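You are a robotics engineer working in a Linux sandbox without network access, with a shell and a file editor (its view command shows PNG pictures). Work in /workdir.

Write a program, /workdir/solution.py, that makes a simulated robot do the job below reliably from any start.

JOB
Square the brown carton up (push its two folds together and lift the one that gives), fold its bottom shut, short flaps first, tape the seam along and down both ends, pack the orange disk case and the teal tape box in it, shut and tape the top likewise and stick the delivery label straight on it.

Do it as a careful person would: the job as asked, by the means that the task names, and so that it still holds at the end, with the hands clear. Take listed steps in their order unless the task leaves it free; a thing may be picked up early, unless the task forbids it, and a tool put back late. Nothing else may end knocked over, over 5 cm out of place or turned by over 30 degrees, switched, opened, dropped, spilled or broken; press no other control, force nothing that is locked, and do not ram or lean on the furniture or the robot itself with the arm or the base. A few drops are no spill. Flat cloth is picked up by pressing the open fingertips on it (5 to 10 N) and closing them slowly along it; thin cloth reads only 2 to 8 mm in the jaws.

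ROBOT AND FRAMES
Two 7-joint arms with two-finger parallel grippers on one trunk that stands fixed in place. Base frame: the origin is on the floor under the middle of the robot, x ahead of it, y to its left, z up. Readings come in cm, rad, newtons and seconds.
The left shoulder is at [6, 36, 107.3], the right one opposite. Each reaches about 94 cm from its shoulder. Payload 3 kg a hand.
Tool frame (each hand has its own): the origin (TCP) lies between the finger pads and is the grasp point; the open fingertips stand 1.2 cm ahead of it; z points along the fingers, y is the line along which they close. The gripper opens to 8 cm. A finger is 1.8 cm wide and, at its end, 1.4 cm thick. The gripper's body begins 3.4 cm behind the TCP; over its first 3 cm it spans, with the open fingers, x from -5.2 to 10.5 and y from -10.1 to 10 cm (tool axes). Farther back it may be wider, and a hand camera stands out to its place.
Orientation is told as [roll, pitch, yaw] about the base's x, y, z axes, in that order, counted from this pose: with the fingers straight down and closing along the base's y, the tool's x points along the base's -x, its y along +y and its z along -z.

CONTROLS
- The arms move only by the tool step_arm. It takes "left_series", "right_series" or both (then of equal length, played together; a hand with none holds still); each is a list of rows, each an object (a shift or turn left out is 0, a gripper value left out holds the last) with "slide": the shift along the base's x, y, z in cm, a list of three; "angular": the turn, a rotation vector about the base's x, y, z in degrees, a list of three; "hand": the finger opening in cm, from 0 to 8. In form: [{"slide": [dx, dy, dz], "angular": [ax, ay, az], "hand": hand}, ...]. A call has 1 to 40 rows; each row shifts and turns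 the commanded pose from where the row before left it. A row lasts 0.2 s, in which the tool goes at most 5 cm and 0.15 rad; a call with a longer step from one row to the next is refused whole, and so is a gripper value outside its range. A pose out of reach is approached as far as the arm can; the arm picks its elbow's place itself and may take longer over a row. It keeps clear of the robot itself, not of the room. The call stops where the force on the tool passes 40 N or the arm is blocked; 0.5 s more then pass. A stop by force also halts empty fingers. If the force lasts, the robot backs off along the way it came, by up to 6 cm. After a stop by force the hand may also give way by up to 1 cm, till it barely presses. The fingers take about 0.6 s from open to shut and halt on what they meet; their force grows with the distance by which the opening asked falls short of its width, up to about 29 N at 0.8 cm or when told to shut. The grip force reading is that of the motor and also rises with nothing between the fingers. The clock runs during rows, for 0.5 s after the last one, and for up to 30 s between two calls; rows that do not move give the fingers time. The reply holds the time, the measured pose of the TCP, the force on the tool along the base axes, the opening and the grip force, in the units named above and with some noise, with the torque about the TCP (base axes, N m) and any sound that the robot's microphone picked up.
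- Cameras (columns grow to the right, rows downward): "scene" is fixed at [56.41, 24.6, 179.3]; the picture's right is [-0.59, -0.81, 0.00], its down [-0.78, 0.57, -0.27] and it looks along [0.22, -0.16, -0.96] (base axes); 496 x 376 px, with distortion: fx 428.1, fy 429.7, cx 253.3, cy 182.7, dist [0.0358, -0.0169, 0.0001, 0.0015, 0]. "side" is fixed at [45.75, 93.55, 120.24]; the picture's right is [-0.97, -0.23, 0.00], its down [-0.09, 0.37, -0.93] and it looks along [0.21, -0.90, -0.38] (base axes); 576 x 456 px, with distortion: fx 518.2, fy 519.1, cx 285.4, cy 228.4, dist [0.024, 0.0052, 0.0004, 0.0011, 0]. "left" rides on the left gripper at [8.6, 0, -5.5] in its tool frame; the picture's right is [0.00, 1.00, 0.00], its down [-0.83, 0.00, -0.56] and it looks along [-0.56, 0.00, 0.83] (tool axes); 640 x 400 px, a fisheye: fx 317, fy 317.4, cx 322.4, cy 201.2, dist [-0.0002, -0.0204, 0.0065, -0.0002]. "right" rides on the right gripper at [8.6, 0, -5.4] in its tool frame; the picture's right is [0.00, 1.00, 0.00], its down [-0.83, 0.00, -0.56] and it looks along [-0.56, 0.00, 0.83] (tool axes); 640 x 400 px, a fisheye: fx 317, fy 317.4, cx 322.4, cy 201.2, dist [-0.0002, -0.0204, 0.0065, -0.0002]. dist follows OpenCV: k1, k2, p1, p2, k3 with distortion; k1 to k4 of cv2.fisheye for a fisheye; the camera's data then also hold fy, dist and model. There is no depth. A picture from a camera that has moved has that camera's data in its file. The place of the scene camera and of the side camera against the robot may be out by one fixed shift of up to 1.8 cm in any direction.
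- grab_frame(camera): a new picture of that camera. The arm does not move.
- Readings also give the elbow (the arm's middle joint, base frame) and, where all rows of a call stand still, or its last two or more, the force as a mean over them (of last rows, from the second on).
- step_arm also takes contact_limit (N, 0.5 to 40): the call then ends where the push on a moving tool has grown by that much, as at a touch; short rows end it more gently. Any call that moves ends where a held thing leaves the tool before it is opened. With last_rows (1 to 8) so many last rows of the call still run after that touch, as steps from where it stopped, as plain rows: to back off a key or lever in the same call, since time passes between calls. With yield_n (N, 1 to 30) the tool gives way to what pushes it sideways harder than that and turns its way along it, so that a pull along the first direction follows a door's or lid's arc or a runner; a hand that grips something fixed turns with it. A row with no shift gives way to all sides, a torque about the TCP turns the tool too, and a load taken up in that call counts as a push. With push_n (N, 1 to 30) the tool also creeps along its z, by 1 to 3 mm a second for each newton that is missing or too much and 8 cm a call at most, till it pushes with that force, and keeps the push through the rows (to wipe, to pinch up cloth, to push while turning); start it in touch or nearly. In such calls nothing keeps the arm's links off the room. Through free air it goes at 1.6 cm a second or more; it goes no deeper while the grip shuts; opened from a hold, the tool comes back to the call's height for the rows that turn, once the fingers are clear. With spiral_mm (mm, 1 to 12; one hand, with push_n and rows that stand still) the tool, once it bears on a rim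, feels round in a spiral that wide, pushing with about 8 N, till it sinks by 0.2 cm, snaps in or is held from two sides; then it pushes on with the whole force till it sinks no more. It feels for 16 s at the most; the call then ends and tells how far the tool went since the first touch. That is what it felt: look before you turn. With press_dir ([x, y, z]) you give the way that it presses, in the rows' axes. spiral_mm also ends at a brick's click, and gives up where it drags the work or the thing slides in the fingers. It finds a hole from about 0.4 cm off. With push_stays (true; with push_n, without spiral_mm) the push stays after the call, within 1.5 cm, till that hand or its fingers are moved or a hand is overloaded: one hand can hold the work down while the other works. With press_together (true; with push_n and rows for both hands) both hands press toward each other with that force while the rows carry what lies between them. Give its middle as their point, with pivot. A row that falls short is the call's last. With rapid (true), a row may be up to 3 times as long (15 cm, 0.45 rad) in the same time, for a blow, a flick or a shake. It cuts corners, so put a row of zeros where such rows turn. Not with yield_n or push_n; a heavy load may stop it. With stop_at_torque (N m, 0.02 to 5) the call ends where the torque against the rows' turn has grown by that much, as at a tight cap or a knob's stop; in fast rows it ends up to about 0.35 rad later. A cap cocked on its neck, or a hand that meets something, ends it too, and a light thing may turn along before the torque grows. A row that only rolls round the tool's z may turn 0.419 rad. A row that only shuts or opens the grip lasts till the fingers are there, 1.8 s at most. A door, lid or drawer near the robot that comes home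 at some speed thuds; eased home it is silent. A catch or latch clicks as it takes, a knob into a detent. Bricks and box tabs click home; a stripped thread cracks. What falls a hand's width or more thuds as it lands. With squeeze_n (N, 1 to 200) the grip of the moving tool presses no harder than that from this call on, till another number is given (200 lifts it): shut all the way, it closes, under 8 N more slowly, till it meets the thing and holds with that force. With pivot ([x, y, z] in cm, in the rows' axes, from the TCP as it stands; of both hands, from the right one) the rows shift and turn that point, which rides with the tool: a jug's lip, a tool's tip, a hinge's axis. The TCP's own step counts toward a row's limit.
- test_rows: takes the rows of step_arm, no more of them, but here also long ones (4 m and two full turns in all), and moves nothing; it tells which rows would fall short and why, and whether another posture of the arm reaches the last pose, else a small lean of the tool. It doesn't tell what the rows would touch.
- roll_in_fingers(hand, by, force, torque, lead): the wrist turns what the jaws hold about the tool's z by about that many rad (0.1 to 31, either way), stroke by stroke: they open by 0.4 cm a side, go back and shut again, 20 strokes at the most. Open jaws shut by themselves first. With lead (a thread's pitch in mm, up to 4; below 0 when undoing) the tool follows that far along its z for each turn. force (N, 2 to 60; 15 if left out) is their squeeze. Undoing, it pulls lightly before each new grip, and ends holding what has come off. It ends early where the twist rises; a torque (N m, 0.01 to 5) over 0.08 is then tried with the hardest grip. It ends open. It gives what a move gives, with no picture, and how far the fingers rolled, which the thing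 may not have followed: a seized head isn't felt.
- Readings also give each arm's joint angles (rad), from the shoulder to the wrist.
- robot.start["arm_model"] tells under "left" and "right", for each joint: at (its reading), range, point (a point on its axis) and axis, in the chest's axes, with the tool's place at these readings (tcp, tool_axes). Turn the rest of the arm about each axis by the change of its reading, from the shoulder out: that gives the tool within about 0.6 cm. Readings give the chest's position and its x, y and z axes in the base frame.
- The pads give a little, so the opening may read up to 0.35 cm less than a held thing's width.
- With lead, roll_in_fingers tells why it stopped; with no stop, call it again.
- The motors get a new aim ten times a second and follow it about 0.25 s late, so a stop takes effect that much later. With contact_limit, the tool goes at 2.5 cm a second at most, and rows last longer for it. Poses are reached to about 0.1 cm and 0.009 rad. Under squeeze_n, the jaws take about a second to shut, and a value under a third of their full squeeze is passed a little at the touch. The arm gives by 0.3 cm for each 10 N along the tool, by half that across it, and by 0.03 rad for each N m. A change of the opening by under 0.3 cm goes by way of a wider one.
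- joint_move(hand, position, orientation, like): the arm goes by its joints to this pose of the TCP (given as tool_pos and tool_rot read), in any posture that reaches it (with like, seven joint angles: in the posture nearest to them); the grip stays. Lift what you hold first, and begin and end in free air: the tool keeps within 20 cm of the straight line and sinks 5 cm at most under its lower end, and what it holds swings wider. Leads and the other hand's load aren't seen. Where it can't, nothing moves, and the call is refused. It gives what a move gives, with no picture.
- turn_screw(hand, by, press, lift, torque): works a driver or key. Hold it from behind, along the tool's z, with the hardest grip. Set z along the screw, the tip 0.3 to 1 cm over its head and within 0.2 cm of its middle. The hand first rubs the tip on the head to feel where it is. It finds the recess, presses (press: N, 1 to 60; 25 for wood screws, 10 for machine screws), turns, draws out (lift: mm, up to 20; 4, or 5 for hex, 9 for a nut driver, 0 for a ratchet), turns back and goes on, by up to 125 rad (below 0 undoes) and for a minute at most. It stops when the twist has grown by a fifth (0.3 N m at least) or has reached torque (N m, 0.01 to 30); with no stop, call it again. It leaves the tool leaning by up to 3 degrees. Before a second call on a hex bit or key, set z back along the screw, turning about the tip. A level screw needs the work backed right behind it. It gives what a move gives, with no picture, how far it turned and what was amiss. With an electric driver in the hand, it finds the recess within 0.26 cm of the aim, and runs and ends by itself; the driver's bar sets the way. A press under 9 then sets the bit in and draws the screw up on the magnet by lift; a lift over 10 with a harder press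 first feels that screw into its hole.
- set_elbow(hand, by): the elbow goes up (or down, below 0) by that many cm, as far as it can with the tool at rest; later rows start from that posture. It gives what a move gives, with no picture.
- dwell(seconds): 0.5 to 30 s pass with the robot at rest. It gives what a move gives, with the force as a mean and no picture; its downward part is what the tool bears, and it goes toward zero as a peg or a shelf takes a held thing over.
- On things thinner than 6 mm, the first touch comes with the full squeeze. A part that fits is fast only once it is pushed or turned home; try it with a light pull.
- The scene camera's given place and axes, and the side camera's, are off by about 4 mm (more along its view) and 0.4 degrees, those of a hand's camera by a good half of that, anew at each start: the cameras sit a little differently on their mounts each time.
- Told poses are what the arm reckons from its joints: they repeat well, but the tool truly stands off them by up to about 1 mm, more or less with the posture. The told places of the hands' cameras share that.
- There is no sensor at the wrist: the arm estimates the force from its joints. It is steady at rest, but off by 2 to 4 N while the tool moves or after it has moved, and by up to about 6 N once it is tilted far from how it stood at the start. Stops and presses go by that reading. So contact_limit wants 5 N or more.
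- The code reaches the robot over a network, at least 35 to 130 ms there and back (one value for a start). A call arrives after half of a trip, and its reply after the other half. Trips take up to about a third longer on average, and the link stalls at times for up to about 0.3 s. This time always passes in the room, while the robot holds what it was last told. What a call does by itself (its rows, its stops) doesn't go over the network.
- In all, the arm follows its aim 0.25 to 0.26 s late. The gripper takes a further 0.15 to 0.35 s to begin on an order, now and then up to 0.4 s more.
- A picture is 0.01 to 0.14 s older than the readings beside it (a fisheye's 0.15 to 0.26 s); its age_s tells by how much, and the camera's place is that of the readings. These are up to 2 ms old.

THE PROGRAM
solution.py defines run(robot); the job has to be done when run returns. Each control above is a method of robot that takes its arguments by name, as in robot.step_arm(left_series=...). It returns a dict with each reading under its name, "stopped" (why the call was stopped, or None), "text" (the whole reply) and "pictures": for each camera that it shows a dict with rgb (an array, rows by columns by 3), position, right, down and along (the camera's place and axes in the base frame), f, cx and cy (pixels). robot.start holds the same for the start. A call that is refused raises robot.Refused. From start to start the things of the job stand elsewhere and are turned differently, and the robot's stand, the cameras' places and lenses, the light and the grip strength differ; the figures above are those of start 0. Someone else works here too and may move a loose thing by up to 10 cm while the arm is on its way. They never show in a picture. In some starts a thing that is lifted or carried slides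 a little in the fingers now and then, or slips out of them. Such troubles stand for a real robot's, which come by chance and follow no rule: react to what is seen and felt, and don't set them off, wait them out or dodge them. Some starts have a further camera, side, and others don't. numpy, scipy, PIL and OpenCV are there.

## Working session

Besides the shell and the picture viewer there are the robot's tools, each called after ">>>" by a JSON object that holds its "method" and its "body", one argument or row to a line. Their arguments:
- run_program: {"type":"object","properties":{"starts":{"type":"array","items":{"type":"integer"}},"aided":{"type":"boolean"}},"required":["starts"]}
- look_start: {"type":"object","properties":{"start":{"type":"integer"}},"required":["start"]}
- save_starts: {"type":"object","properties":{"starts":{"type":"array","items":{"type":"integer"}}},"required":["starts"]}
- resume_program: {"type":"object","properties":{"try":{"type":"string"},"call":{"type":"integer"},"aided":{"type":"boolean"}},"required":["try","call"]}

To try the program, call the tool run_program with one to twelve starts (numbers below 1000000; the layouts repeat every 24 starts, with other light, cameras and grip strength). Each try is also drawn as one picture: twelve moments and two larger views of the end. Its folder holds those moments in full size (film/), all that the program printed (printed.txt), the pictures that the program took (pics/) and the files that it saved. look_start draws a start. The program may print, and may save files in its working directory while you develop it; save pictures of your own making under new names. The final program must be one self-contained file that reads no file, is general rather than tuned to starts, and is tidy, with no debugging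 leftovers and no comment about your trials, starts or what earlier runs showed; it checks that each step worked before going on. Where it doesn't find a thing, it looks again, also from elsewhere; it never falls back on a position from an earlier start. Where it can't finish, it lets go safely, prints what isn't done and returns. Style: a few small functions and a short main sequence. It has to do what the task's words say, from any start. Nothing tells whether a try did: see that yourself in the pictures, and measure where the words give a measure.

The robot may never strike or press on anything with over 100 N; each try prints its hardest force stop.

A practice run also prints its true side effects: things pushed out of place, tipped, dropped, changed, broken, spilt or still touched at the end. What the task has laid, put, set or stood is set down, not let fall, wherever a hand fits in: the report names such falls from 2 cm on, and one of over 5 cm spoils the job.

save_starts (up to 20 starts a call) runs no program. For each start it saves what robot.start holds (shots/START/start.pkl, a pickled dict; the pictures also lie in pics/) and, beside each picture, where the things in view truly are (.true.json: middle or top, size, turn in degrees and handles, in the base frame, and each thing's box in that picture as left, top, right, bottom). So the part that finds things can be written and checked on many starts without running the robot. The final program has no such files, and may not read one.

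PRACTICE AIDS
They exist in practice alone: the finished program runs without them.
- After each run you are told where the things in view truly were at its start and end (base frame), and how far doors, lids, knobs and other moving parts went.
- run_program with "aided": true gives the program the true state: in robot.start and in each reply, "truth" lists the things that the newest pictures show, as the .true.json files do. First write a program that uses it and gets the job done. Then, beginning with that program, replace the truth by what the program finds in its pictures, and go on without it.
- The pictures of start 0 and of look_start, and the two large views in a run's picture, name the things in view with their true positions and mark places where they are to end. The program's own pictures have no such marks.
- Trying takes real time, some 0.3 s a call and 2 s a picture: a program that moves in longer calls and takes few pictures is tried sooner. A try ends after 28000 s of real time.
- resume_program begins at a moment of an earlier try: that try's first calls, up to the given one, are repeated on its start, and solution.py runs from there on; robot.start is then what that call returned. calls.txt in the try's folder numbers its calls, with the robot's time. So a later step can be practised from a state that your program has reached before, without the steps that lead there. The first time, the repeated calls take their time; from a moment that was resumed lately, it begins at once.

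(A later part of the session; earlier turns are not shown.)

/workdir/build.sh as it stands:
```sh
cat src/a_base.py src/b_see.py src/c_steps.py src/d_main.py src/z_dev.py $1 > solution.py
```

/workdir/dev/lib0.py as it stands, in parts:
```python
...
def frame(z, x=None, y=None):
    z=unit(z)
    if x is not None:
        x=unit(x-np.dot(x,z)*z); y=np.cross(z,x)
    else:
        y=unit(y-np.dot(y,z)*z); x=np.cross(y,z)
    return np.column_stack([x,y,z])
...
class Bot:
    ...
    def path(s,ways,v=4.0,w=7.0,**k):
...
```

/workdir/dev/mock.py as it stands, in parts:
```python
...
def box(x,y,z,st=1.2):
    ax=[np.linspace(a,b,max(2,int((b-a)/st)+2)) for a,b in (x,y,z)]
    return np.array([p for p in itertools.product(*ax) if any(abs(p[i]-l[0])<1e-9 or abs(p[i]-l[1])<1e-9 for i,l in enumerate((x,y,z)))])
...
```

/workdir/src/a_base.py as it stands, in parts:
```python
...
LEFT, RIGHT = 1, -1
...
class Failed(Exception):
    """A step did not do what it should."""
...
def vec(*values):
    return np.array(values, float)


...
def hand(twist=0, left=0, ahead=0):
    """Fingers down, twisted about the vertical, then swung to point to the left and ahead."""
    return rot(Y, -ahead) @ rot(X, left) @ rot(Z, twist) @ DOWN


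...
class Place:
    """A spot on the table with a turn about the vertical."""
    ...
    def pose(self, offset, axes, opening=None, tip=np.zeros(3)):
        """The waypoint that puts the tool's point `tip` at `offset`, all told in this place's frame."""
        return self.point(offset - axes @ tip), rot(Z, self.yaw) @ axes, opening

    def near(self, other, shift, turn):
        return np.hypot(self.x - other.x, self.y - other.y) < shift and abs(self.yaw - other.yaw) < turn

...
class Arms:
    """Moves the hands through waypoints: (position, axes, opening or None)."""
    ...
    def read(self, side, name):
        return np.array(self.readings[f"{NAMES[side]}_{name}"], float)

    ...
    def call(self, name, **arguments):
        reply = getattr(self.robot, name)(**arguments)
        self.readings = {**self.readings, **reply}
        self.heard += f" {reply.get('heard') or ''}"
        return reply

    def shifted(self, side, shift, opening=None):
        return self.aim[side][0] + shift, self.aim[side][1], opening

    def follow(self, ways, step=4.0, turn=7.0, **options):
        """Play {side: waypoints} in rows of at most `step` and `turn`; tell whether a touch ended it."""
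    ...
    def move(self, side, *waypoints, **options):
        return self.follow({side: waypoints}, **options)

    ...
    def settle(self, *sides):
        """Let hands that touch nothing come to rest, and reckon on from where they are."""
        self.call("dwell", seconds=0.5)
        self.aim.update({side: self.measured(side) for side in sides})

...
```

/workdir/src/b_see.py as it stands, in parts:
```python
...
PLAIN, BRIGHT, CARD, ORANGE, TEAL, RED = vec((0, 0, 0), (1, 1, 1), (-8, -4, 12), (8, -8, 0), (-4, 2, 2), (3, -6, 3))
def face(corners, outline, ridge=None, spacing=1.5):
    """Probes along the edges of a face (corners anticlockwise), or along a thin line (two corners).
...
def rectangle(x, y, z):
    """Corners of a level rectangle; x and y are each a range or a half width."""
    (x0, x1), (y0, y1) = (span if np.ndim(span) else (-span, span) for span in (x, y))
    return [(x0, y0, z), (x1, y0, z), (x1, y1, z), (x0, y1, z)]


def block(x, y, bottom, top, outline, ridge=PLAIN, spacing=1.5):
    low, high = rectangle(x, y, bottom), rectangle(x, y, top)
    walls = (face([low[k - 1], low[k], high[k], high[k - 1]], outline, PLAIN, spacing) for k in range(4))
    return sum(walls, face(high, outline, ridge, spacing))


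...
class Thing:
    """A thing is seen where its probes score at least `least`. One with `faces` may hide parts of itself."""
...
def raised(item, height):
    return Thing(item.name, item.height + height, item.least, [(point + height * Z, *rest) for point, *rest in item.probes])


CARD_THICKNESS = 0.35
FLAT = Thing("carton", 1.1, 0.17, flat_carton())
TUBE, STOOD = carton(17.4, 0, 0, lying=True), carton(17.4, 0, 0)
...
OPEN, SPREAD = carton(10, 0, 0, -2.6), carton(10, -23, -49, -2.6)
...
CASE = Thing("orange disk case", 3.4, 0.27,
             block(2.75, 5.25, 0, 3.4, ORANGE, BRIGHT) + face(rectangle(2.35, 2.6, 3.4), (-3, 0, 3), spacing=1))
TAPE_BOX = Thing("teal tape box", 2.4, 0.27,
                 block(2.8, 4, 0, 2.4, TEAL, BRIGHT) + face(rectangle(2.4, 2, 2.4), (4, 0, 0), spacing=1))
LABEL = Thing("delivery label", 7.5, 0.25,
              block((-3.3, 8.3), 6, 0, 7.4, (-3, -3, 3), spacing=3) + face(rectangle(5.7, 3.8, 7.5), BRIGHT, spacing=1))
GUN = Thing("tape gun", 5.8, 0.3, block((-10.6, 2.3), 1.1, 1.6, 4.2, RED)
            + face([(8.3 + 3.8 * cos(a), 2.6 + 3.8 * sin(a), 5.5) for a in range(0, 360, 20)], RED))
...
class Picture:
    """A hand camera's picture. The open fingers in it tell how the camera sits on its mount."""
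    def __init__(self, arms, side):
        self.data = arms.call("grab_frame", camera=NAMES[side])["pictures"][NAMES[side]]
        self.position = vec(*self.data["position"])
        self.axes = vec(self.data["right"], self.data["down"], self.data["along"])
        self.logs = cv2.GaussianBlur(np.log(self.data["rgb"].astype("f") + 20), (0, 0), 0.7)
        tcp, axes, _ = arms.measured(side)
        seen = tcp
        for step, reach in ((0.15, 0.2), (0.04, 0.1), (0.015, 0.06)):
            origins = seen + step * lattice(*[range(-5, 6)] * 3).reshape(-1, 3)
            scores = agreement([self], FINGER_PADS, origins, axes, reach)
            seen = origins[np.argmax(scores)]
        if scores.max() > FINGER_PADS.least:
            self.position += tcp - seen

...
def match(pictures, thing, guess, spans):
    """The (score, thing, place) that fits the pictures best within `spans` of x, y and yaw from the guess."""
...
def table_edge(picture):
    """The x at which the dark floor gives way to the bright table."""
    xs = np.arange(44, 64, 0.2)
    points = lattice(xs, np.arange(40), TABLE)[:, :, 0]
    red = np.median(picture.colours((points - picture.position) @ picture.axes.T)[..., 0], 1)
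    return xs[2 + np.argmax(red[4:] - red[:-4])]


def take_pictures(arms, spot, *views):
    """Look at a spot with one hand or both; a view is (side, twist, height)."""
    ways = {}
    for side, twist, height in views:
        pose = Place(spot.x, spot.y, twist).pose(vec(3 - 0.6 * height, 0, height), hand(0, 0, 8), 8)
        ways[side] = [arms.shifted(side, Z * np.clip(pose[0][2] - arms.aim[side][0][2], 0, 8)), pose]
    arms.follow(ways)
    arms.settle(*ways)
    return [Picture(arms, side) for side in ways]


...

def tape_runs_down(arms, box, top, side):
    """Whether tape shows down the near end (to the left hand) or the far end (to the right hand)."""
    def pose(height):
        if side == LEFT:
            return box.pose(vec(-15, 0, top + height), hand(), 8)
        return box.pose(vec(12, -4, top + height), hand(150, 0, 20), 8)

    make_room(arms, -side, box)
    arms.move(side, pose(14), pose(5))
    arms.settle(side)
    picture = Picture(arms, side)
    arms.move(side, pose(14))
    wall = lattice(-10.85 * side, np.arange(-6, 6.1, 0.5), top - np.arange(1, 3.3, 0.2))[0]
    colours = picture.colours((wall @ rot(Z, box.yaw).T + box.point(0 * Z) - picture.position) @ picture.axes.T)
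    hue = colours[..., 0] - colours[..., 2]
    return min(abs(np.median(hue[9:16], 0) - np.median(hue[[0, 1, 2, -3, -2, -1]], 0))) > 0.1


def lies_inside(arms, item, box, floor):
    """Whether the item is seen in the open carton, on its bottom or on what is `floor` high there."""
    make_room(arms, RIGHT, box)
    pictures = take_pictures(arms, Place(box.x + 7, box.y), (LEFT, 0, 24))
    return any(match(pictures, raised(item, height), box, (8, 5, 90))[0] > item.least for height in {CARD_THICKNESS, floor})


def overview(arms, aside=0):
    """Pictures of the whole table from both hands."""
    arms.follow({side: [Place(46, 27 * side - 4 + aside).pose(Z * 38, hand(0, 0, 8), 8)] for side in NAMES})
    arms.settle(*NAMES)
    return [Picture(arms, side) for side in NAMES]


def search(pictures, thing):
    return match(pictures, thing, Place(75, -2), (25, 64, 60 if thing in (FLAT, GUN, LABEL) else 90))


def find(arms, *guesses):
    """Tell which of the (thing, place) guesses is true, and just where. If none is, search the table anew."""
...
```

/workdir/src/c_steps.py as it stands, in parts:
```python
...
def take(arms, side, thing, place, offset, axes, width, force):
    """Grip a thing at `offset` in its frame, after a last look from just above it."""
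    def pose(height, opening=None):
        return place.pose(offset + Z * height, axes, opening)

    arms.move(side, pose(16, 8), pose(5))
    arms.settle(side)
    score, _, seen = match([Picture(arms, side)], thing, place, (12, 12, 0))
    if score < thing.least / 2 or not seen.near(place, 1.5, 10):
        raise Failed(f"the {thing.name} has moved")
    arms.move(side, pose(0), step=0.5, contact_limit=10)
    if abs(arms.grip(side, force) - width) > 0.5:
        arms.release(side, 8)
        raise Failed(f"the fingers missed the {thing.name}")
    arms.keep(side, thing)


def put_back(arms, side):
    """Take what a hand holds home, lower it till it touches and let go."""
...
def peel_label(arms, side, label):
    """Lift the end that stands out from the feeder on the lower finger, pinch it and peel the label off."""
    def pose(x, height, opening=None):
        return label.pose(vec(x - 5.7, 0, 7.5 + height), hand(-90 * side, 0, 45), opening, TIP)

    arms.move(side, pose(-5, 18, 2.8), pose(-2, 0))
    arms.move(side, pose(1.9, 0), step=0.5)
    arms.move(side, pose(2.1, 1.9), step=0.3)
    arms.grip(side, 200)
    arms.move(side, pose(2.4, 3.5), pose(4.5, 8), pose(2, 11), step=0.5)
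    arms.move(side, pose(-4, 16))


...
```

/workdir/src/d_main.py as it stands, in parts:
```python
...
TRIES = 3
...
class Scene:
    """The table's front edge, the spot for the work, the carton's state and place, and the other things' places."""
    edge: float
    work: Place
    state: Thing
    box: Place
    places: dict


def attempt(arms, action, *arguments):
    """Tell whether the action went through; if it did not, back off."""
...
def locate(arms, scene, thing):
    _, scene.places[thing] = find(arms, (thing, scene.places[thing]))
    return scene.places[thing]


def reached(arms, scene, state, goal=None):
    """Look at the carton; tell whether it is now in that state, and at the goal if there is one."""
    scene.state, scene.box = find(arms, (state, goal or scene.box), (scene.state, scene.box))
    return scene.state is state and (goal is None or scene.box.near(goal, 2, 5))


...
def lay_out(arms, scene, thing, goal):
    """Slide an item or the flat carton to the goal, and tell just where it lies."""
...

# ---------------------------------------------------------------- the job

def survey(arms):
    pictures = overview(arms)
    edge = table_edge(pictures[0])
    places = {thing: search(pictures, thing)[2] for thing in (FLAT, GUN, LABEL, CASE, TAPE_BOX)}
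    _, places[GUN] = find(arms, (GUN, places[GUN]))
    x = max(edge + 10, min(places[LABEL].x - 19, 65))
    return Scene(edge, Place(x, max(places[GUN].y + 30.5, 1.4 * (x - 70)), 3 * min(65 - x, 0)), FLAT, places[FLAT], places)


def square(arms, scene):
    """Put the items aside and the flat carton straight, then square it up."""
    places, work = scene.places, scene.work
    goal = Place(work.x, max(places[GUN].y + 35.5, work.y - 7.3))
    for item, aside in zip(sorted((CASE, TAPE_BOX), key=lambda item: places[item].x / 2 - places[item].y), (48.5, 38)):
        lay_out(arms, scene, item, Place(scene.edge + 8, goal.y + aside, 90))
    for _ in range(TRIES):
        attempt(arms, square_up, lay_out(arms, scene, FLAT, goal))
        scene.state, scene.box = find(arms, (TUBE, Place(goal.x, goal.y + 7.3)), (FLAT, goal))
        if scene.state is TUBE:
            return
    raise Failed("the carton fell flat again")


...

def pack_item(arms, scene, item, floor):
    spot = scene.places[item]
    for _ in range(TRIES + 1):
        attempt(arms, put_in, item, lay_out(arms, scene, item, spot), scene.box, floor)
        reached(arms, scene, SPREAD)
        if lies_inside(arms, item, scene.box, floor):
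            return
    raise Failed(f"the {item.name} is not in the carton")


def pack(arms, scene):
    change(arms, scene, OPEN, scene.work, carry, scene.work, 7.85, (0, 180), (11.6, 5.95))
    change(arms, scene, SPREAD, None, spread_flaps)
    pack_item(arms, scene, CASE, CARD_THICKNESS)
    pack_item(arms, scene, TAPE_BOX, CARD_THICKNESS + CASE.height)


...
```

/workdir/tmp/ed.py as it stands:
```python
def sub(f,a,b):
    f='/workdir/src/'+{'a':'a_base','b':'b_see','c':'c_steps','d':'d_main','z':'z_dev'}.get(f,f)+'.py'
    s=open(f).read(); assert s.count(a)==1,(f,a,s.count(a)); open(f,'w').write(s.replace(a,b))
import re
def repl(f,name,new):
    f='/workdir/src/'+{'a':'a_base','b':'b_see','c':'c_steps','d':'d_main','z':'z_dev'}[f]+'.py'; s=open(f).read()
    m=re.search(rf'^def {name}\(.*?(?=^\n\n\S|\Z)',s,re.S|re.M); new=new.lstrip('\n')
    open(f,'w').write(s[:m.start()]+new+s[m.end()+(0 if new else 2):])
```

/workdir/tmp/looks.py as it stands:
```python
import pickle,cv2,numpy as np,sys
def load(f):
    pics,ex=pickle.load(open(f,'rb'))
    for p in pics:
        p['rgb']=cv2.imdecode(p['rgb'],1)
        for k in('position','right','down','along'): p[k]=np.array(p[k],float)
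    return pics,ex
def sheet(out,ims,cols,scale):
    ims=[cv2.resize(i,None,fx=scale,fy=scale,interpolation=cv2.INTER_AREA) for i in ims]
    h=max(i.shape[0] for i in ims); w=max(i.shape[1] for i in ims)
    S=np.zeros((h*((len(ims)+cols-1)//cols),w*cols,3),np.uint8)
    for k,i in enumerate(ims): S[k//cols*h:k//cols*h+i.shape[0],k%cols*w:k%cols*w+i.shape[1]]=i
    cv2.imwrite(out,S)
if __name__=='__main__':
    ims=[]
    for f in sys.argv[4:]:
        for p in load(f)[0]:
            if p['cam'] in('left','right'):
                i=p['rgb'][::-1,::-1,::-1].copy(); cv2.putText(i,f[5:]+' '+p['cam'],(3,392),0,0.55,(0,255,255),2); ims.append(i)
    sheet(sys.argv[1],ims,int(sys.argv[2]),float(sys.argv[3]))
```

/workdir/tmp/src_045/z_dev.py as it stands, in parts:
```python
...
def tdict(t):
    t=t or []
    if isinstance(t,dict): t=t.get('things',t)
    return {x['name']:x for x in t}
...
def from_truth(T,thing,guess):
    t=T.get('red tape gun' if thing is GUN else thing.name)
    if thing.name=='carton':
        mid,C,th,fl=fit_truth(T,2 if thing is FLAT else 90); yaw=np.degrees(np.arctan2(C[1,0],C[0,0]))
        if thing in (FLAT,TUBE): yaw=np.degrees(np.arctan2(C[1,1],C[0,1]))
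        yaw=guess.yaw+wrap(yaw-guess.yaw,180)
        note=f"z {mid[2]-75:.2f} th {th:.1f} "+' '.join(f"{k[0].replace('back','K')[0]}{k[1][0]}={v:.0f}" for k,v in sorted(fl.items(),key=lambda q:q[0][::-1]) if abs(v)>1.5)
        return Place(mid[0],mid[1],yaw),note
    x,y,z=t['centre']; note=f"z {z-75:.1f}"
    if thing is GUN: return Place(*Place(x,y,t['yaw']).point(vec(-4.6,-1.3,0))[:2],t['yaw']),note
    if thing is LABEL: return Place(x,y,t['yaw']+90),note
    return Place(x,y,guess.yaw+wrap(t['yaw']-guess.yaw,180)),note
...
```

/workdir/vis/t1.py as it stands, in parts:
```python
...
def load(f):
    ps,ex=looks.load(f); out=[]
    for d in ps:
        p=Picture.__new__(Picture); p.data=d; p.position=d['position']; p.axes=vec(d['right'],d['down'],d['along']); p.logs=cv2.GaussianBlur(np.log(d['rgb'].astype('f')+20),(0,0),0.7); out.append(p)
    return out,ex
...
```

```bash
cd /workdir && cat vis/t1.py | head -30; cat > vis/inside.py <<'E'
import sys,glob; sys.path[:0]=['tmp','.']
exec(open('src/a_base.py').read()+open('src/b_see.py').read())
from looks import load
def pics(f):
    ps,ex=load(f); out=[]
    for d in ps:
        p=Picture.__new__(Picture); p.data=d; p.position=d['position']; p.axes=vec(d["right"],d["down"],d["along"]); p.logs=cv2.GaussianBlur(np.log(d["rgb"].astype("f")+20),(0,0),0.7); out.append(p)
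    return out,ex
if __name__=='__main__':
  for lab in ((4,0,0),(6,-3,-3),(8,-4,-4)):
    T=Thing("teal tape box", 2.4, 0.27, block(2.8, 4, 0, 2.4, TEAL, BRIGHT) + face(rectangle(2.4, 2, 2.4), lab, spacing=1))
    print(lab)
    for f in sorted(glob.glob('runs/046_start43/look*_IN.pkl'))[7:]:
        P,ex=pics(f); box=Place(64.8,0.4,0)
        print('  ',f[-13:],*[f"{s:.2f} {p.x:.1f} {p.y:.1f} {p.yaw:.0f} |" for h in (0.35,3.75) for sp in ((8,5,90),(2,2,15)) for s,_,p in [match(P,raised(T,h),box,sp)]])
    r=[]
    for f in sorted(glob.glob('runs/045_*/look0[34]_TAPE_BOX.pkl')+glob.glob('runs/045_*/look0[56]_TAPE_BOX.pkl'))[::2]:
        P,ex=pics(f); s,_,p=match(P,T,Place(**ex['guess']),(12,12,45)); t=ex['true']; r.append(f"{s:.2f}/{np.hypot(p.x-t['x'],p.y-t['y']):.1f}")
    print('  ',*r)
E
python3 vis/inside.py
```

```text
import sys,os,time,glob; sys.path+=['/workdir/dev','/workdir/tmp']
import looks
exec(open('/workdir/src/a_base.py').read()+open('/workdir/src/b_see.py').read())
def load(f):
    ps,ex=looks.load(f); out=[]
    for d in ps:
        p=Picture.__new__(Picture); p.data=d; p.position=d['position']; p.axes=vec(d['right'],d['down'],d['along']); p.logs=cv2.GaussianBlur(np.log(d['rgb'].astype('f')+20),(0,0),0.7); out.append(p)
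    return out,ex
if __name__=='__main__':
  for f,k in (('035_start14/look01',TUBE),('035_start14/look04',BOTTOM_HALF),('035_start14/look06',GUN),('035_start14/look07',BOTTOM_SHUT),('038_start14/look03',SPREAD),('038_start14/look04',CASE)):
    pics,ex=load(glob.glob(f'/workdir/runs/{f}*')[0]); T=Place(**ex['true']); g=Place(T.x+2.3,T.y-3.1,T.yaw+7); t=time.time()
    s,_,p=match(pics,k,g,(12,12,45)); print(f,f'{s:.2f} {p.x-T.x:5.2f} {p.y-T.y:5.2f} {p.yaw-T.yaw:4.1f}',round(time.time()-t,1))
(4, 0, 0)
   look53_IN.pkl 0.22 67.5 1.0 87 | 0.20 66.2 0.1 5 | 0.23 66.2 1.2 88 | 0.20 63.0 4.0 1 |
   look60_IN.pkl 0.22 67.2 1.3 -90 | 0.21 66.3 0.0 -3 | 0.23 66.3 1.1 -91 | 0.20 67.7 -0.3 4 |
   look66_IN.pkl 0.23 67.1 1.1 90 | 0.20 66.1 -0.1 3 | 0.24 66.3 1.2 -90 | 0.21 63.2 2.7 -9 |
   look73_IN.pkl 0.22 67.3 1.4 -87 | 0.20 66.3 0.1 1 | 0.23 66.3 1.3 -90 | 0.20 63.0 4.0 1 |
   look81_IN.pkl 0.23 67.6 1.3 91 | 0.20 66.1 0.1 1 | 0.23 66.2 1.2 91 | 0.18 64.6 -1.9 4 |
   look89_IN.pkl 0.23 67.5 1.0 87 | 0.20 66.0 -0.2 1 | 0.24 66.3 1.2 89 | 0.21 62.9 4.1 1 |
   look97_IN.pkl 0.38 66.7 0.9 -1 | 0.38 66.7 0.9 -1 | 0.77 64.7 1.2 -1 | 0.77 64.7 1.2 -1 |
   0.69/0.2 0.66/0.3 0.71/0.1 0.72/0.2 0.74/0.1 0.70/0.2 0.70/0.2 0.74/0.2 0.72/0.1 0.74/0.1 0.69/0.3
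(6, -3, -3)
   look53_IN.pkl 0.21 69.6 0.8 84 | 0.18 66.1 -3.7 -8 | 0.19 66.3 1.5 93 | 0.16 63.9 3.9 7 |
   look60_IN.pkl 0.19 69.7 1.5 -84 | 0.20 66.0 -0.2 1 | 0.18 61.8 0.2 -74 | 0.16 64.8 3.8 6 |
   look66_IN.pkl 0.21 69.5 0.8 84 | 0.19 66.0 -0.2 1 | 0.20 66.3 1.6 92 | 0.17 64.9 -2.1 -1 |
   look73_IN.pkl 0.19 65.6 5.3 20 | 0.18 66.1 -3.7 -8 | 0.17 67.4 1.1 87 | 0.17 63.9 3.8 6 |
   look81_IN.pkl 0.23 69.5 1.3 -89 | 0.21 65.9 -0.2 1 | 0.19 66.3 1.5 91 | 0.18 63.9 3.9 6 |
   look89_IN.pkl 0.21 69.5 1.0 -93 | 0.21 65.9 -0.3 1 | 0.20 66.3 1.5 91 | 0.17 64.8 -2.1 -1 |
   look97_IN.pkl 0.44 66.9 0.7 -5 | 0.44 66.9 0.7 -5 | 0.74 64.7 1.2 -1 | 0.74 64.7 1.2 -1 |
   0.63/0.3 0.61/0.4 0.64/0.2 0.62/0.2 0.66/0.3 0.65/0.3 0.65/0.2 0.71/0.2 0.68/0.1 0.67/0.0 0.61/0.4
(8, -4, -4)
   look53_IN.pkl 0.22 69.6 1.3 -90 | 0.19 66.1 -3.7 -8 | 0.19 61.8 0.0 -75 | 0.17 64.9 3.8 6 |
   look60_IN.pkl 0.20 66.3 -3.5 -6 | 0.20 66.0 -0.2 1 | 0.18 61.8 0.2 -74 | 0.18 64.8 3.8 6 |
   look66_IN.pkl 0.20 65.5 5.3 20 | 0.18 66.0 -3.5 -6 | 0.20 66.3 1.6 92 | 0.18 63.9 3.9 8 |
   look73_IN.pkl 0.22 69.6 1.3 -89 | 0.19 66.0 -3.7 -8 | 0.19 64.7 3.8 5 | 0.19 63.9 3.8 6 |
   look81_IN.pkl 0.23 69.5 1.3 -90 | 0.21 65.9 -0.2 1 | 0.19 66.3 1.5 91 | 0.20 63.8 3.9 4 |
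   look89_IN.pkl 0.23 69.5 1.4 -88 | 0.21 65.9 -0.3 1 | 0.20 66.3 1.5 91 | 0.18 63.9 3.9 8 |
   look97_IN.pkl 0.46 66.9 0.7 -5 | 0.46 66.9 0.7 -5 | 0.76 64.7 1.2 -1 | 0.76 64.7 1.2 -1 |
   0.65/0.3 0.63/0.4 0.66/0.2 0.63/0.2 0.68/0.3 0.67/0.3 0.66/0.2 0.73/0.2 0.70/0.1 0.68/0.0 0.63/0.4
```

```bash
cd /workdir && python3 tmp/looks.py tmp/o.png 3 0.7 runs/046_start43/look{49,53,97}_IN.pkl
```

```text
(no output)
```

View /workdir/tmp/o.png

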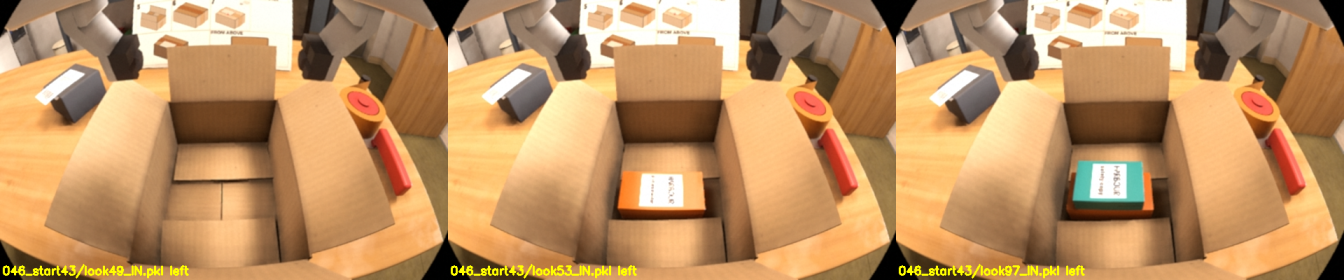

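```bash
cd /workdir && python3 - <<'E'
import sys; sys.path.insert(0,'tmp')
from ed import *
sub('b','"teal tape box", 2.4, 0.27','"teal tape box", 2.4, 0.35')
sub('d','''    """The table's front edge, the spot for the work, the carton's state and place, and the other things' places."""
    edge: float
    work: Place
''','''    """The spots for the work, the flat carton and waiting items; the carton's state and place; the other places."""
    work: Place
    flat_spot: Place
    item_spots: list
''')
repl('d','survey','''
def survey(arms):
    """Find the things, and choose spots that are within reach and clear of the gun and the label feeder."""
    pictures = overview(arms)
    edge = table_edge(pictures[0])
    places = {thing: search(pictures, thing)[2] for thing in (FLAT, GUN, LABEL, CASE, TAPE_BOX)}
    _, places[GUN] = find(arms, (GUN, places[GUN]))
    x = max(edge + 10, min(places[LABEL].x - 19, 65))
    work = Place(x, max(places[GUN].y + 30.5, 1.4 * (x - 70)), 3 * min(65 - x, 0))
    flat_spot = Place(x, max(places[GUN].y + 35.5, work.y - 7.3))
    item_spots = [Place(edge + 8, flat_spot.y + aside, 90) for aside in (48.5, 38)]
    return Scene(work, flat_spot, item_spots, FLAT, places[FLAT], places)
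''')
repl('d','square','''
def square(arms, scene):
    put_aside(arms, scene, CASE, TAPE_BOX)
    spot = scene.flat_spot
    for _ in range(TRIES):
        attempt(arms, square_up, lay_out(arms, scene, FLAT, spot))
        scene.state, scene.box = find(arms, (TUBE, Place(spot.x, spot.y + 7.3)), (FLAT, spot))
        if scene.state is TUBE:
            return
    raise Failed("the carton fell flat again")
''')
sub('d','''

# ---------------------------------------------------------------- the job
''','''

def put_aside(arms, scene, *items):
    """Slide the items to the waiting spots in an order in which their ways do not cross."""
    places = {item: locate(arms, scene, item) for item in items}
    for item, spot in zip(sorted(items, key=lambda item: places[item].y - places[item].x / 2), scene.item_spots[::-1])[::-1]:
        lay_out(arms, scene, item, spot)


# ---------------------------------------------------------------- the job
''')
sub('d','''    for item, spot in zip(sorted(items, key=lambda item: places[item].y - places[item].x / 2), scene.item_spots[::-1])[::-1]:
''','''    order = sorted(items, key=lambda item: places[item].x / 2 - places[item].y)
    for item, spot in zip(order, scene.item_spots[-len(items):]):
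''')
repl('d','pack_item','''
def pack_item(arms, scene, floor, item, *others):
    for _ in range(TRIES + 1):
        put_aside(arms, scene, item, *others)
        attempt(arms, put_in, item, scene.places[item], scene.box, floor)
        reached(arms, scene, SPREAD)
        if lies_inside(arms, item, scene.box, floor):
            return
    raise Failed(f"the {item.name} is not in the carton")
''')
sub('d','scene, CASE, CARD_THICKNESS)','scene, CARD_THICKNESS, CASE, TAPE_BOX)')
sub('d','scene, TAPE_BOX, CARD_THICKNESS + CASE.height)','scene, CARD_THICKNESS + CASE.height, TAPE_BOX)')
E
sed -n '/^def lay_out/,/^def put_aside/p' src/d_main.py
```

```text
def lay_out(arms, scene, thing, goal):
    """Slide an item or the flat carton to the goal, and tell just where it lies."""
    for _ in range(TRIES + 3):
        place = locate(arms, scene, thing)
        place.yaw = goal.yaw + 30 + wrap(place.yaw - goal.yaw - 30, 180)
        if place.near(goal, 1.5, 4 if thing is FLAT else 10):
            return place
        if scene.state is SPREAD and place.y < scene.box.y + 26:
            scene.places[thing] = Place(place.x, scene.box.y + 29, place.yaw)
            attempt(arms, slide, thing, place, scene.places[thing], -90)
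        elif attempt(arms, slide, thing, place, goal):
            scene.places[thing] = goal
    raise Failed(f"the {thing.name} would not go to its place")


def put_aside(arms, scene, *items):
```

```bash
cd /workdir && cat > ex/d2.py <<'E'

def truth(arms,name):
    T={}
    for c in ('scene','side','right'):
        with suppress(arms.robot.Refused): T.update(tdict(arms.call('grab_frame',camera=c).get('truth')))
    t=T.get(name); return t and (t['centre'],t['yaw'],t['tilt'])
def run(robot):
    arms=Arms(robot); box=Place(64.8,0.4,-1)
    scene=Scene(Place(65,0.5),None,None,SPREAD,box,{GUN:Place(73.9,-29.9,-3)})
    def dropit(arms,share):
        take(arms, RIGHT, GUN, locate(arms,scene,GUN), vec(1, 0, 3.1), hand(), 2.2, 200)
        a,b=arms.shifted(RIGHT, Z * 10), Place(box.x, box.y - 30).pose(Z * 30, hand())
        if share is None:
            arms.move(RIGHT,a,b,step=3); put_back(arms,RIGHT); print('back',truth(arms,'red tape gun')); return
        m=(a[0]+(b[0]-a[0])*share,b[1],None)
        with suppress(Failed): arms.move(RIGHT,a,m,(m[0]+(b[0]-m[0])*0.2,b[1],5),b,b,b,b,step=3)
        arms.call('dwell',seconds=1.5)
        print('drop',share,truth(arms,'red tape gun'),flush=True)
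        raise Failed('dropped')
    for share in (0.05,0.3,0.6,0.9,0.99):
        attempt(arms,dropit,share); attempt(arms,dropit,None)
E
sh build.sh ex/d2.py; python3 -c "import solution"; rm -f looks.txt moves.txt
```

```text
(no output)
```

>>> {"method": "resume_program", "body": {
  "try": "045_start43",
  "call": 182,
  "aided": true
}}

```text
start 43: the program ran to its end; ended at 735 s after 216 calls; force stops 1, the hardest at 40 N; side effects: delivery gun on the floor; picture: runs/047_start43/film.png
truly, at the start (base frame, cm): brown carton middle [69.7, 8.1, 75.2], turned -106.0 degrees; orange disk case middle [59.4, 28.9, 76.7], turned 31.0 degrees; brown carton inside top [65.7, 9.2, 82.8], turned -106.0 degrees; teal tape box middle [71.1, 27.8, 76.2], turned 166.0 degrees; delivery label middle [85.9, 36.7, 82.5], turned -118.0 degrees; brown carton back bottom flap middle [57.4, -4.0, 76.1], turned to 0.0 degrees (shut 90.0, open 0.0); brown carton right bottom flap middle [57.0, -7.0, 75.4], turned to -0.0 degrees (shut 90.0, open 0.0); brown carton back wall middle [65.7, -6.3, 76.1], turned to 178.0 degrees (shut 90.0, open 0.0); brown carton front bottom flap middle [61.4, 10.4, 75.2], turned to 0.0 degrees (shut 90.0, open 0.0); brown carton left bottom flap middle [62.6, 13.2, 75.8], turned to 0.0 degrees (shut 90.0, open 0.0); label feeder middle [88.2, 35.5, 78.7], turned -118.0 degrees
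truly, at the end (base frame, cm): brown carton middle [65.1, -7.3, 80.0], turned 180.0 degrees; orange disk case middle [59.8, 54.1, 76.7], turned 88.0 degrees; brown carton inside top [65.2, 0.4, 75.8], turned 180.0 degrees; teal tape box middle [59.6, 43.3, 76.2], turned 89.0 degrees; delivery label middle [85.9, 36.7, 82.5], turned -118.0 degrees; brown carton back top flap middle [64.6, 10.9, 87.3], turned to -48.6 degrees (shut 90.0, open 0.0); brown carton right top flap middle [52.7, 0.4, 87.9], turned to -22.7 degrees (shut 90.0, open 0.0); brown carton back wall middle [64.6, 8.1, 80.0], turned to 92.6 degrees (shut 90.0, open 0.0); brown carton right wall middle [54.2, 0.5, 80.0], turned to 87.4 degrees (shut 90.0, open 0.0); yellow t-shirt middle [73.3, 78.0, 78.0], its own corners (two of the hem, then the upper outer ends) [[65.6, 80.1, 75.2], [72.2, 75.1, 75.5], [72.1, 69.4, 75.1], [67.8, 86.9, 75.1]], the middle of its top edge [83.2, 75.5, 75.9], 18% lying open; brown carton back bottom flap middle [64.5, 4.3, 75.2], turned to 90.4 degrees (shut 90.0, open 0.0); brown carton right bottom flap middle [58.0, 0.6, 75.9], turned to 95.6 degrees (shut 90.0, open 0.0); brown carton left top flap middle [77.0, 0.4, 88.0], turned to -22.1 degrees (shut 90.0, open 0.0); label feeder middle [88.2, 35.5, 78.7], turned -118.0 degrees
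truly, parts that move: brown carton back bottom flap turns from 90 (shut) to 0 (open) degrees: 0 at the start, 0 to 90.4 on the way, 90.4 at the end; brown carton right bottom flap turns from 90 (shut) to 0 (open) degrees: -0 at the start, -0 to 95.6 on the way, 95.6 at the end; brown carton back wall turns from 90 (shut) to 0 (open) degrees: 178 at the start, 92.6 to 178 on the way, 92.6 at the end; brown carton front bottom flap turns from 90 (shut) to 0 (open) degrees: 0 at the start, 0 to 90.4 on the way, 90.4 at the end; brown carton left bottom flap turns from 90 (shut) to 0 (open) degrees: 0 at the start, 0 to 95.1 on the way, 95.1 at the end; brown carton back top flap turns from 90 (shut) to 0 (open) degrees: -48.6 at the start, -48.6 to -48.6 on the way, -48.6 at the end; brown carton front top flap turns from 90 (shut) to 0 (open) degrees: -49.6 at the start, -49.6 to -49.6 on the way, -49.6 at the end; brown carton right top flap turns from 90 (shut) to 0 (open) degrees: -22.7 at the start, -22.7 to -22.7 on the way, -22.7 at the end
drop 0.05 ([74.9, -29.6, 77.9], -6.0, 0)
dropit: dropped
   at #17 []
back ([75.2, -29.1, 77.9], -8.0, 0)
drop 0.3 ([72.1, -28.2, 77.9], 0.0, 0)
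dropit: dropped
   at #62 []
back ([72.4, -28.1, 77.9], 0.0, 0)
drop 0.6 ([69.6, -28.1, 77.9], 1.0, 0)
dropit: dropped
   at #107 []
back ([72.5, -28.2, 77.9], 0.0, 0)
drop 0.9 ([69.0, -28.4, 77.9], 3.0, 0)
dropit: dropped
   at #149 []
back ([69.2, -28.3, 77.9], 4.0, 0)
drop 0.99 None
dropit: dropped
   at #194 []
   REACH take_pictures 386 ['right hand out of reach, approached as far as the arm can: row 18 (row 18: the arm is stretched; short by 1.3 cm and 0.017 rad)']
dropit: a hand fell short of its pose
   at #214 ['dropit:1043', 'locate:772', 'find:440', 'look:397', 'take_pictures:386']
   REACH back_off 487 ['right hand out of reach, approached as far as the arm can: row 2 (row 2: the arm is stretched; short by 1.4 cm and 0.0 rad)']
```

```bash
cd /workdir && python3 - <<'E'
import sys; sys.path.insert(0,'tmp')
from ed import *
sub('c','''    arms.settle(side)
    score, _, seen = match([Picture(arms, side)], thing, place, (12, 12, 0))
    if score < thing.least / 2 or not seen.near(place, 1.5, 10):
        raise Failed(f"the {thing.name} has moved")
''','''    last_look(arms, side, thing, place)
''')
sub('c','Grip a thing at `offset` in its frame, after a last look from just above it.','Grip a thing at `offset` in its frame.')
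sub('b','''def tape_runs_down(''','''def last_look(arms, side, thing, place):
    """Make sure from close by that nobody has moved the thing since it was found."""
    arms.settle(side)
    score, _, seen = match([Picture(arms, side)], thing, place, (12, 12, 0))
    if score < thing.least / 2 or not seen.near(place, 1.5, 10):
        raise Failed(f"the {thing.name} has moved")


def tape_runs_down(''')
sub('c','''    arms.move(side, pose(-5, 18, 2.8), pose(-2, 0))
''','''    arms.move(side, pose(-5, 18, 8), pose(-2, 8))
    last_look(arms, side, LABEL, label)
    arms.move(side, pose(-2, 7, 2.8), pose(-2, 0), step=1.5)
''')
sub('b','''    arms.follow(ways)
    arms.settle(*ways)''','''    with suppress(Failed):
        arms.follow(ways)
    arms.settle(*ways)''')
sub('c','Place(box.x, box.y - 30).pose(Z * 30, hand())','Place(box.x + 3, box.y - 30).pose(Z * 15, hand())')
E
sh build.sh; sed -n 1,200p tmp/dry.py | grep -n -E "Scene|find|match|taken|look|Picture" | cut -c1-220
```

```text
8:    global find,match,search,table_edge,Picture,tape_runs_down
38:    class Picture:
41:        thing,place=gs[0]; look(arms,thing,place); return thing,place
42:    find=fnd; match=lambda p,t,g,s:(1,t,g); search=lambda p,t:(1,t,W[t]); table_edge=lambda p:edge
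49:        s.taken_at[side]=s.aim[side]; w=5.5 if force==25 else 2.2; s.move(side,s.shifted(side,0,w)); return w
```

```bash
cd /workdir && sed -i 's/s.taken_at\[side\]=s.aim\[side\]; //' tmp/dry.py && (python3 tmp/dry.py 0 6 7 18 > tmp/d1.txt 2>&1 & python3 tmp/dry.py 13 19 20 22 > tmp/d2.txt 2>&1; wait); cat tmp/d1.txt tmp/d2.txt | cut -c1-150
```

```text
== layout 0 52 {'flat': [69, 4, -35], 'case': [58, 30, -85], 'teal': [73, 38, 31], 'label': [90, 28, -13], 'gun': [75, -28, 8]}
== layout 6 52 {'flat': [64, -33, 0], 'case': [64, -2, 28], 'teal': [78, 4, 62], 'label': [90, -5, 20], 'gun': [72, -60, 6]}
  attempt fold_short_flaps 596  NEAR r feeder 0.9
  attempt carry 538  NEAR r gun 1.2
  look make_room 183 866 rows 2 gap 1.9 | r m 0.71 j4 err 0.0 low 107.7
  look take_pictures 387 867 rows 3 gap 1.9 | l m 0.81 j4 err 0.0 low 106.2
  attempt stick_label 738 905 rows 3 gap 50.8 | r m 0.16 j6 err 0.0 low 86.6
  attempt stick_label 739 908 rows 3 gap 51.0 | r m 0.09 j6 err 0.0 low 84.2
  attempt stick_label 741 912 rows 3 gap 51.1 | r m 0.06 j6 err 0.0 low 83.0
  attempt stick_label 742 914 rows 3 gap 51.1 | r m 0.08 j6 err 0.0 low 83.8
  attempt stick_label 743 919 rows 3 gap 50.9 | r m 0.1 j6 err 0.0 low 87.6
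== layout 7 57 {'flat': [73, -10, -11], 'case': [80, 36, 29], 'teal': [68, 19, -76], 'label': [92, 28, 9], 'gun': [82, -34, 0]}
== layout 18 57 {'flat': [67, -16, 10], 'case': [74, 9, -64], 'teal': [68, 23, 14], 'label': [91, 8, 14], 'gun': [83, -43, 3]}
== layout 13 52 {'case': [63, 34, 46], 'teal': [76, 24, -28], 'label': [87, 30, -6], 'gun': [74, -33, 4], 'flat': [71, 0, -22]}
  attempt slide 516  NEAR l feeder 1.7
== layout 19 52 {'flat': [68, 1, -16], 'case': [59, 29, 31], 'teal': [71, 28, -14], 'label': [86, 37, -28], 'gun': [74, -30, -4]}
  attempt square_up 571  NEAR r gun 1.6
  attempt square_up 572  NEAR r gun 1.8
  attempt peel_label 720 805 rows 3 gap 54.7 | l m 0.17 j7 err 0.0 low 82.8
  attempt peel_label 721 807 rows 3 gap 53.1 | l m 0.07 j7 err 0.0 low 78.6
== layout 20 51 {'flat': [72, -14, 1], 'case': [61, 18, 78], 'teal': [79, 16, 64], 'label': [91, 9, 21], 'gun': [66, -41, 7]}
  attempt carry 538  NEAR r gun 1.6
== layout 22 52 {'flat': [73, -17, -7], 'case': [78, 15, 88], 'teal': [60, 10, 11], 'label': [91, 12, -25], 'gun': [68, -44, 2]}
```

>>> {"method": "run_program", "body": {
  "starts": [37,38,39,40,41,44,45,46,47,35,24,42],
  "aided": true
}}

```text
start 37: the program ran to its end; ended at 805 s after 384 calls; force stops 0; side effects: none; picture: runs/048_start37/film.png
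truly, at the start (base frame, cm): brown carton middle [73.8, 6.5, 75.2], turned -113.0 degrees; orange disk case middle [62.6, 33.7, 76.7], turned 46.0 degrees; brown carton inside top [69.9, 8.2, 82.8], turned -113.0 degrees; teal tape box middle [76.0, 24.5, 76.2], turned 152.0 degrees; delivery label middle [86.6, 30.5, 82.5], turned -96.0 degrees; brown carton back bottom flap middle [60.1, -4.0, 76.1], turned to 0.0 degrees (shut 90.0, open 0.0); brown carton right bottom flap middle [59.3, -6.9, 75.4], turned to -0.0 degrees (shut 90.0, open 0.0); brown carton left bottom flap middle [67.4, 12.5, 75.8], turned to 0.0 degrees (shut 90.0, open 0.0); brown carton back wall middle [68.0, -7.3, 76.1], turned to 178.0 degrees (shut 90.0, open 0.0); brown carton front bottom flap middle [65.9, 9.9, 75.2], turned to 0.0 degrees (shut 90.0, open 0.0)
truly, at the end (base frame, cm): brown carton middle [65.2, -10.7, 80.0], turned 180.0 degrees; orange disk case middle [64.8, -2.2, 77.2], turned -1.0 degrees; brown carton inside top [65.2, -3.0, 75.8], turned 180.0 degrees; teal tape box middle [64.8, -2.1, 80.1], turned -1.0 degrees; delivery label middle [64.8, 0.7, 85.0], turned -91.0 degrees; brown carton back top flap middle [64.6, 0.9, 84.8], turned to 90.4 degrees (shut 90.0, open 0.0); brown carton front top flap middle [65.2, -6.9, 84.8], turned to 90.4 degrees (shut 90.0, open 0.0); brown carton right top flap middle [58.0, -2.8, 83.9], turned to 98.0 degrees (shut 90.0, open 0.0); brown carton back wall middle [64.6, 4.7, 80.0], turned to 92.6 degrees (shut 90.0, open 0.0); brown carton right wall middle [54.2, -2.9, 80.0], turned to 87.4 degrees (shut 90.0, open 0.0); brown carton left top flap middle [71.8, -3.2, 83.8], turned to 99.2 degrees (shut 90.0,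 open 0.0); brown carton right bottom flap middle [58.0, -2.8, 75.9], turned to 94.4 degrees (shut 90.0, open 0.0); brown carton back bottom flap middle [64.6, 0.9, 75.2], turned to 90.0 degrees (shut 90.0, open 0.0); brown carton front bottom flap middle [65.2, -6.9, 75.2], turned to 90.0 degrees (shut 90.0, open 0.0); brown carton left wall middle [75.6, -3.0, 80.0], turned to 87.4 degrees (shut 90.0, open 0.0); brown carton left bottom flap middle [71.8, -3.2, 75.5], turned to 89.7 degrees (shut 90.0, open 0.0)
truly, parts that move: brown carton back bottom flap turns from 90 (shut) to 0 (open) degrees: 0 at the start, 0 to 90.5 on the way, 90 at the end; brown carton right bottom flap turns from 90 (shut) to 0 (open) degrees: -0 at the start, -0 to 165 on the way, 94.4 at the end; brown carton left bottom flap turns from 90 (shut) to 0 (open) degrees: 0 at the start, 0 to 162.5 on the way, 89.7 at the end; brown carton back wall turns from 90 (shut) to 0 (open) degrees: 178 at the start, 45 to 178 on the way, 92.6 at the end; brown carton front bottom flap turns from 90 (shut) to 0 (open) degrees: 0 at the start, -2 to 90.5 on the way, 90 at the end; brown carton back top flap turns from 90 (shut) to 0 (open) degrees: 0 at the start, -99.3 to 90.5 on the way, 90.4 at the end; brown carton right wall turns from 90 (shut) to 0 (open) degrees: 2 at the start, 2 to 92.2 on the way, 87.4 at the end; brown carton right top flap turns from 90 (shut) to 0 (open) degrees: -0 at the start, -50.8 to 165 on the way, 98 at the end

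start 38: the program ran to its end; ended at 823 s after 390 calls; force stops 0; side effects: none; picture: runs/048_start38/film.png
truly, at the start (base frame, cm): brown carton middle [70.3, -3.3, 75.2], turned -100.0 degrees; orange disk case middle [57.4, 18.0, 76.7], turned -9.0 degrees; brown carton inside top [66.2, -2.5, 82.8], turned -100.0 degrees; teal tape box middle [70.2, 26.7, 76.2], turned 119.0 degrees; delivery label middle [89.5, 17.5, 82.5], turned -90.0 degrees; brown carton back bottom flap middle [59.2, -16.5, 76.1], turned to 0.0 degrees (shut 90.0, open 0.0); brown carton back wall middle [67.7, -18.0, 76.1], turned to 178.0 degrees (shut 90.0, open 0.0); brown carton front bottom flap middle [61.8, -1.8, 75.2], turned to 0.0 degrees (shut 90.0, open 0.0); brown carton left bottom flap middle [62.7, 1.1, 75.8], turned to 0.0 degrees (shut 90.0, open 0.0); brown carton back top flap middle [76.2, -19.6, 76.1], turned to 0.0 degrees (shut 90.0, open 0.0); brown carton left wall middle [70.9, -0.3, 75.8], turned to 2.0 degrees (shut 90.0, open 0.0); brown carton front top flap middle [78.8, -4.8, 75.2], turned to 0.0 degrees (shut 90.0, open 0.0); brown carton left top flap middle [79.0, -1.8, 75.8], turned to 0.0 degrees (shut 90.0, open 0.0); red tape gun middle [75.4, -38.6, 77.9], turned 2.0 degrees; label feeder middle [92.1, 17.5, 78.7], turned -90.0 degrees
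truly, at the end (base frame, cm): brown carton middle [66.4, -14.7, 80.0], turned -178.0 degrees; orange disk case middle [65.7, -6.2, 77.0], turned -177.0 degrees; brown carton inside top [66.1, -7.1, 75.8], turned -178.0 degrees; teal tape box middle [65.9, -6.0, 79.9], turned 2.0 degrees; delivery label middle [65.6, -3.7, 85.0], turned -88.0 degrees; brown carton back top flap middle [65.3, -3.2, 84.8], turned to 90.4 degrees (shut 90.0, open 0.0); brown carton front top flap middle [66.2, -10.9, 84.8], turned to 90.5 degrees (shut 90.0, open 0.0); brown carton right top flap middle [58.9, -7.1, 83.9], turned to 97.2 degrees (shut 90.0, open 0.0); brown carton back wall middle [65.2, 0.6, 80.0], turned to 92.6 degrees (shut 90.0, open 0.0); brown carton right wall middle [55.1, -7.4, 80.0], turned to 87.4 degrees (shut 90.0, open 0.0); brown carton left top flap middle [72.7, -7.0, 83.7], turned to 100.6 degrees (shut 90.0, open 0.0); brown carton back bottom flap middle [65.3, -3.2, 75.2], turned to 90.0 degrees (shut 90.0, open 0.0); brown carton front bottom flap middle [66.2, -10.9, 75.2], turned to 90.0 degrees (shut 90.0, open 0.0); brown carton left wall middle [76.4, -6.7, 80.0], turned to 87.4 degrees (shut 90.0, open 0.0); brown carton left bottom flap middle [72.6, -7.0, 75.5], turned to 89.7 degrees (shut 90.0, open 0.0); red tape gun middle [75.5, -38.8, 77.9], turned 2.0 degrees
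truly, parts that move: brown carton back bottom flap turns from 90 (shut) to 0 (open) degrees: 0 at the start, -0.1 to 90.5 on the way, 90 at the end; brown carton back wall turns from 90 (shut) to 0 (open) degrees: 178 at the start, 45.2 to 178 on the way, 92.6 at the end; brown carton front bottom flap turns from 90 (shut) to 0 (open) degrees: 0 at the start, -2 to 90.5 on the way, 90 at the end; brown carton left bottom flap turns from 90 (shut) to 0 (open) degrees: 0 at the start, 0 to 164.2 on the way, 89.7 at the end; brown carton back top flap turns from 90 (shut) to 0 (open) degrees: 0 at the start, -98.4 to 90.5 on the way, 90.4 at the end; brown carton left wall turns from 90 (shut) to 0 (open) degrees: 2 at the start, 2 to 134.8 on the way, 87.4 at the end; brown carton front top flap turns from 90 (shut) to 0 (open) degrees: 0 at the start, -97.6 to 90.6 on the way, 90.5 at the end; brown carton left top flap turns from 90 (shut) to 0 (open) degrees: 0 at the start, -50.3 to 169.4 on the way, 100.6 at the end

start 39: the program ran to its end; ended at 818 s after 388 calls; force stops 0; side effects: none; picture: runs/048_start39/film.png
truly, at the start (base frame, cm): brown carton middle [70.5, -3.5, 75.2], turned -90.0 degrees; orange disk case middle [76.6, 13.6, 76.7], turned -176.0 degrees; brown carton inside top [66.3, -3.5, 82.8], turned -90.0 degrees; teal tape box middle [74.0, 24.4, 76.2], turned -96.0 degrees; delivery label middle [89.5, 17.5, 82.5], turned -90.0 degrees; brown carton back bottom flap middle [61.9, -18.5, 76.1], turned to 0.0 degrees (shut 90.0, open 0.0); brown carton right bottom flap middle [62.3, -21.5, 75.4], turned to -0.0 degrees (shut 90.0, open 0.0); brown carton back wall middle [70.5, -18.5, 76.1], turned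 to 178.0 degrees (shut 90.0, open 0.0); brown carton back top flap middle [79.1, -18.5, 76.1], turned to 0.0 degrees (shut 90.0, open 0.0); red tape gun middle [75.4, -38.6, 77.9], turned 2.0 degrees; brown carton front bottom flap middle [61.9, -3.5, 75.2], turned to 0.0 degrees (shut 90.0, open 0.0); brown carton left bottom flap middle [62.3, -0.5, 75.8], turned to 0.0 degrees (shut 90.0, open 0.0); brown carton left wall middle [70.5, -0.5, 75.8], turned to 2.0 degrees (shut 90.0, open 0.0); brown carton front top flap middle [79.1, -3.5, 75.2], turned to 0.0 degrees (shut 90.0, open 0.0); brown carton left top flap middle [78.7, -0.5, 75.8], turned to 0.0 degrees (shut 90.0, open 0.0)
truly, at the end (base frame, cm): brown carton middle [65.1, -15.0, 80.0], turned -180.0 degrees; orange disk case middle [64.7, -6.6, 77.0], turned 0.0 degrees; brown carton inside top [65.1, -7.3, 75.8], turned -180.0 degrees; teal tape box middle [64.7, -6.8, 79.9], turned 180.0 degrees; delivery label middle [64.5, -3.7, 85.0], turned -90.0 degrees; brown carton back top flap middle [64.4, -3.4, 84.8], turned to 90.4 degrees (shut 90.0, open 0.0); brown carton front top flap middle [65.1, -11.1, 84.8], turned to 90.4 degrees (shut 90.0, open 0.0); brown carton right top flap middle [57.9, -7.2, 83.9], turned to 98.1 degrees (shut 90.0, open 0.0); brown carton back wall middle [64.4, 0.4, 80.0], turned to 92.6 degrees (shut 90.0, open 0.0); brown carton right wall middle [54.1, -7.3, 80.0], turned to 87.4 degrees (shut 90.0, open 0.0); brown carton left top flap middle [71.7, -7.4, 83.9], turned to 98.4 degrees (shut 90.0, open 0.0); brown carton right bottom flap middle [57.9, -7.2, 75.8], turned to 94.2 degrees (shut 90.0, open 0.0); brown carton back bottom flap middle [64.4,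 -3.4, 75.2], turned to 90.0 degrees (shut 90.0, open 0.0); brown carton front bottom flap middle [65.1, -11.1, 75.2], turned to 90.0 degrees (shut 90.0, open 0.0); brown carton left wall middle [75.5, -7.2, 80.0], turned to 87.4 degrees (shut 90.0, open 0.0); brown carton left bottom flap middle [71.7, -7.4, 75.8], turned to 93.5 degrees (shut 90.0, open 0.0)
truly, parts that move: brown carton back bottom flap turns from 90 (shut) to 0 (open) degrees: 0 at the start, 0 to 90.5 on the way, 90 at the end; brown carton right bottom flap turns from 90 (shut) to 0 (open) degrees: -0 at the start, -0 to 164.2 on the way, 94.2 at the end; brown carton back wall turns from 90 (shut) to 0 (open) degrees: 178 at the start, 45.2 to 178 on the way, 92.6 at the end; brown carton back top flap turns from 90 (shut) to 0 (open) degrees: 0 at the start, -98.9 to 90.5 on the way, 90.4 at the end; brown carton front bottom flap turns from 90 (shut) to 0 (open) degrees: 0 at the start, -2 to 90.5 on the way, 90 at the end; brown carton left bottom flap turns from 90 (shut) to 0 (open) degrees: 0 at the start, 0 to 162.5 on the way, 93.5 at the end; brown carton left wall turns from 90 (shut) to 0 (open) degrees: 2 at the start, 2 to 134.8 on the way, 87.4 at the end; brown carton front top flap turns from 90 (shut) to 0 (open) degrees: 0 at the start, -99.1 to 90.5 on the way, 90.4 at the end

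start 40: the program ran to its end; ended at 802 s after 378 calls; force stops 0; side effects: none; picture: runs/048_start40/film.png
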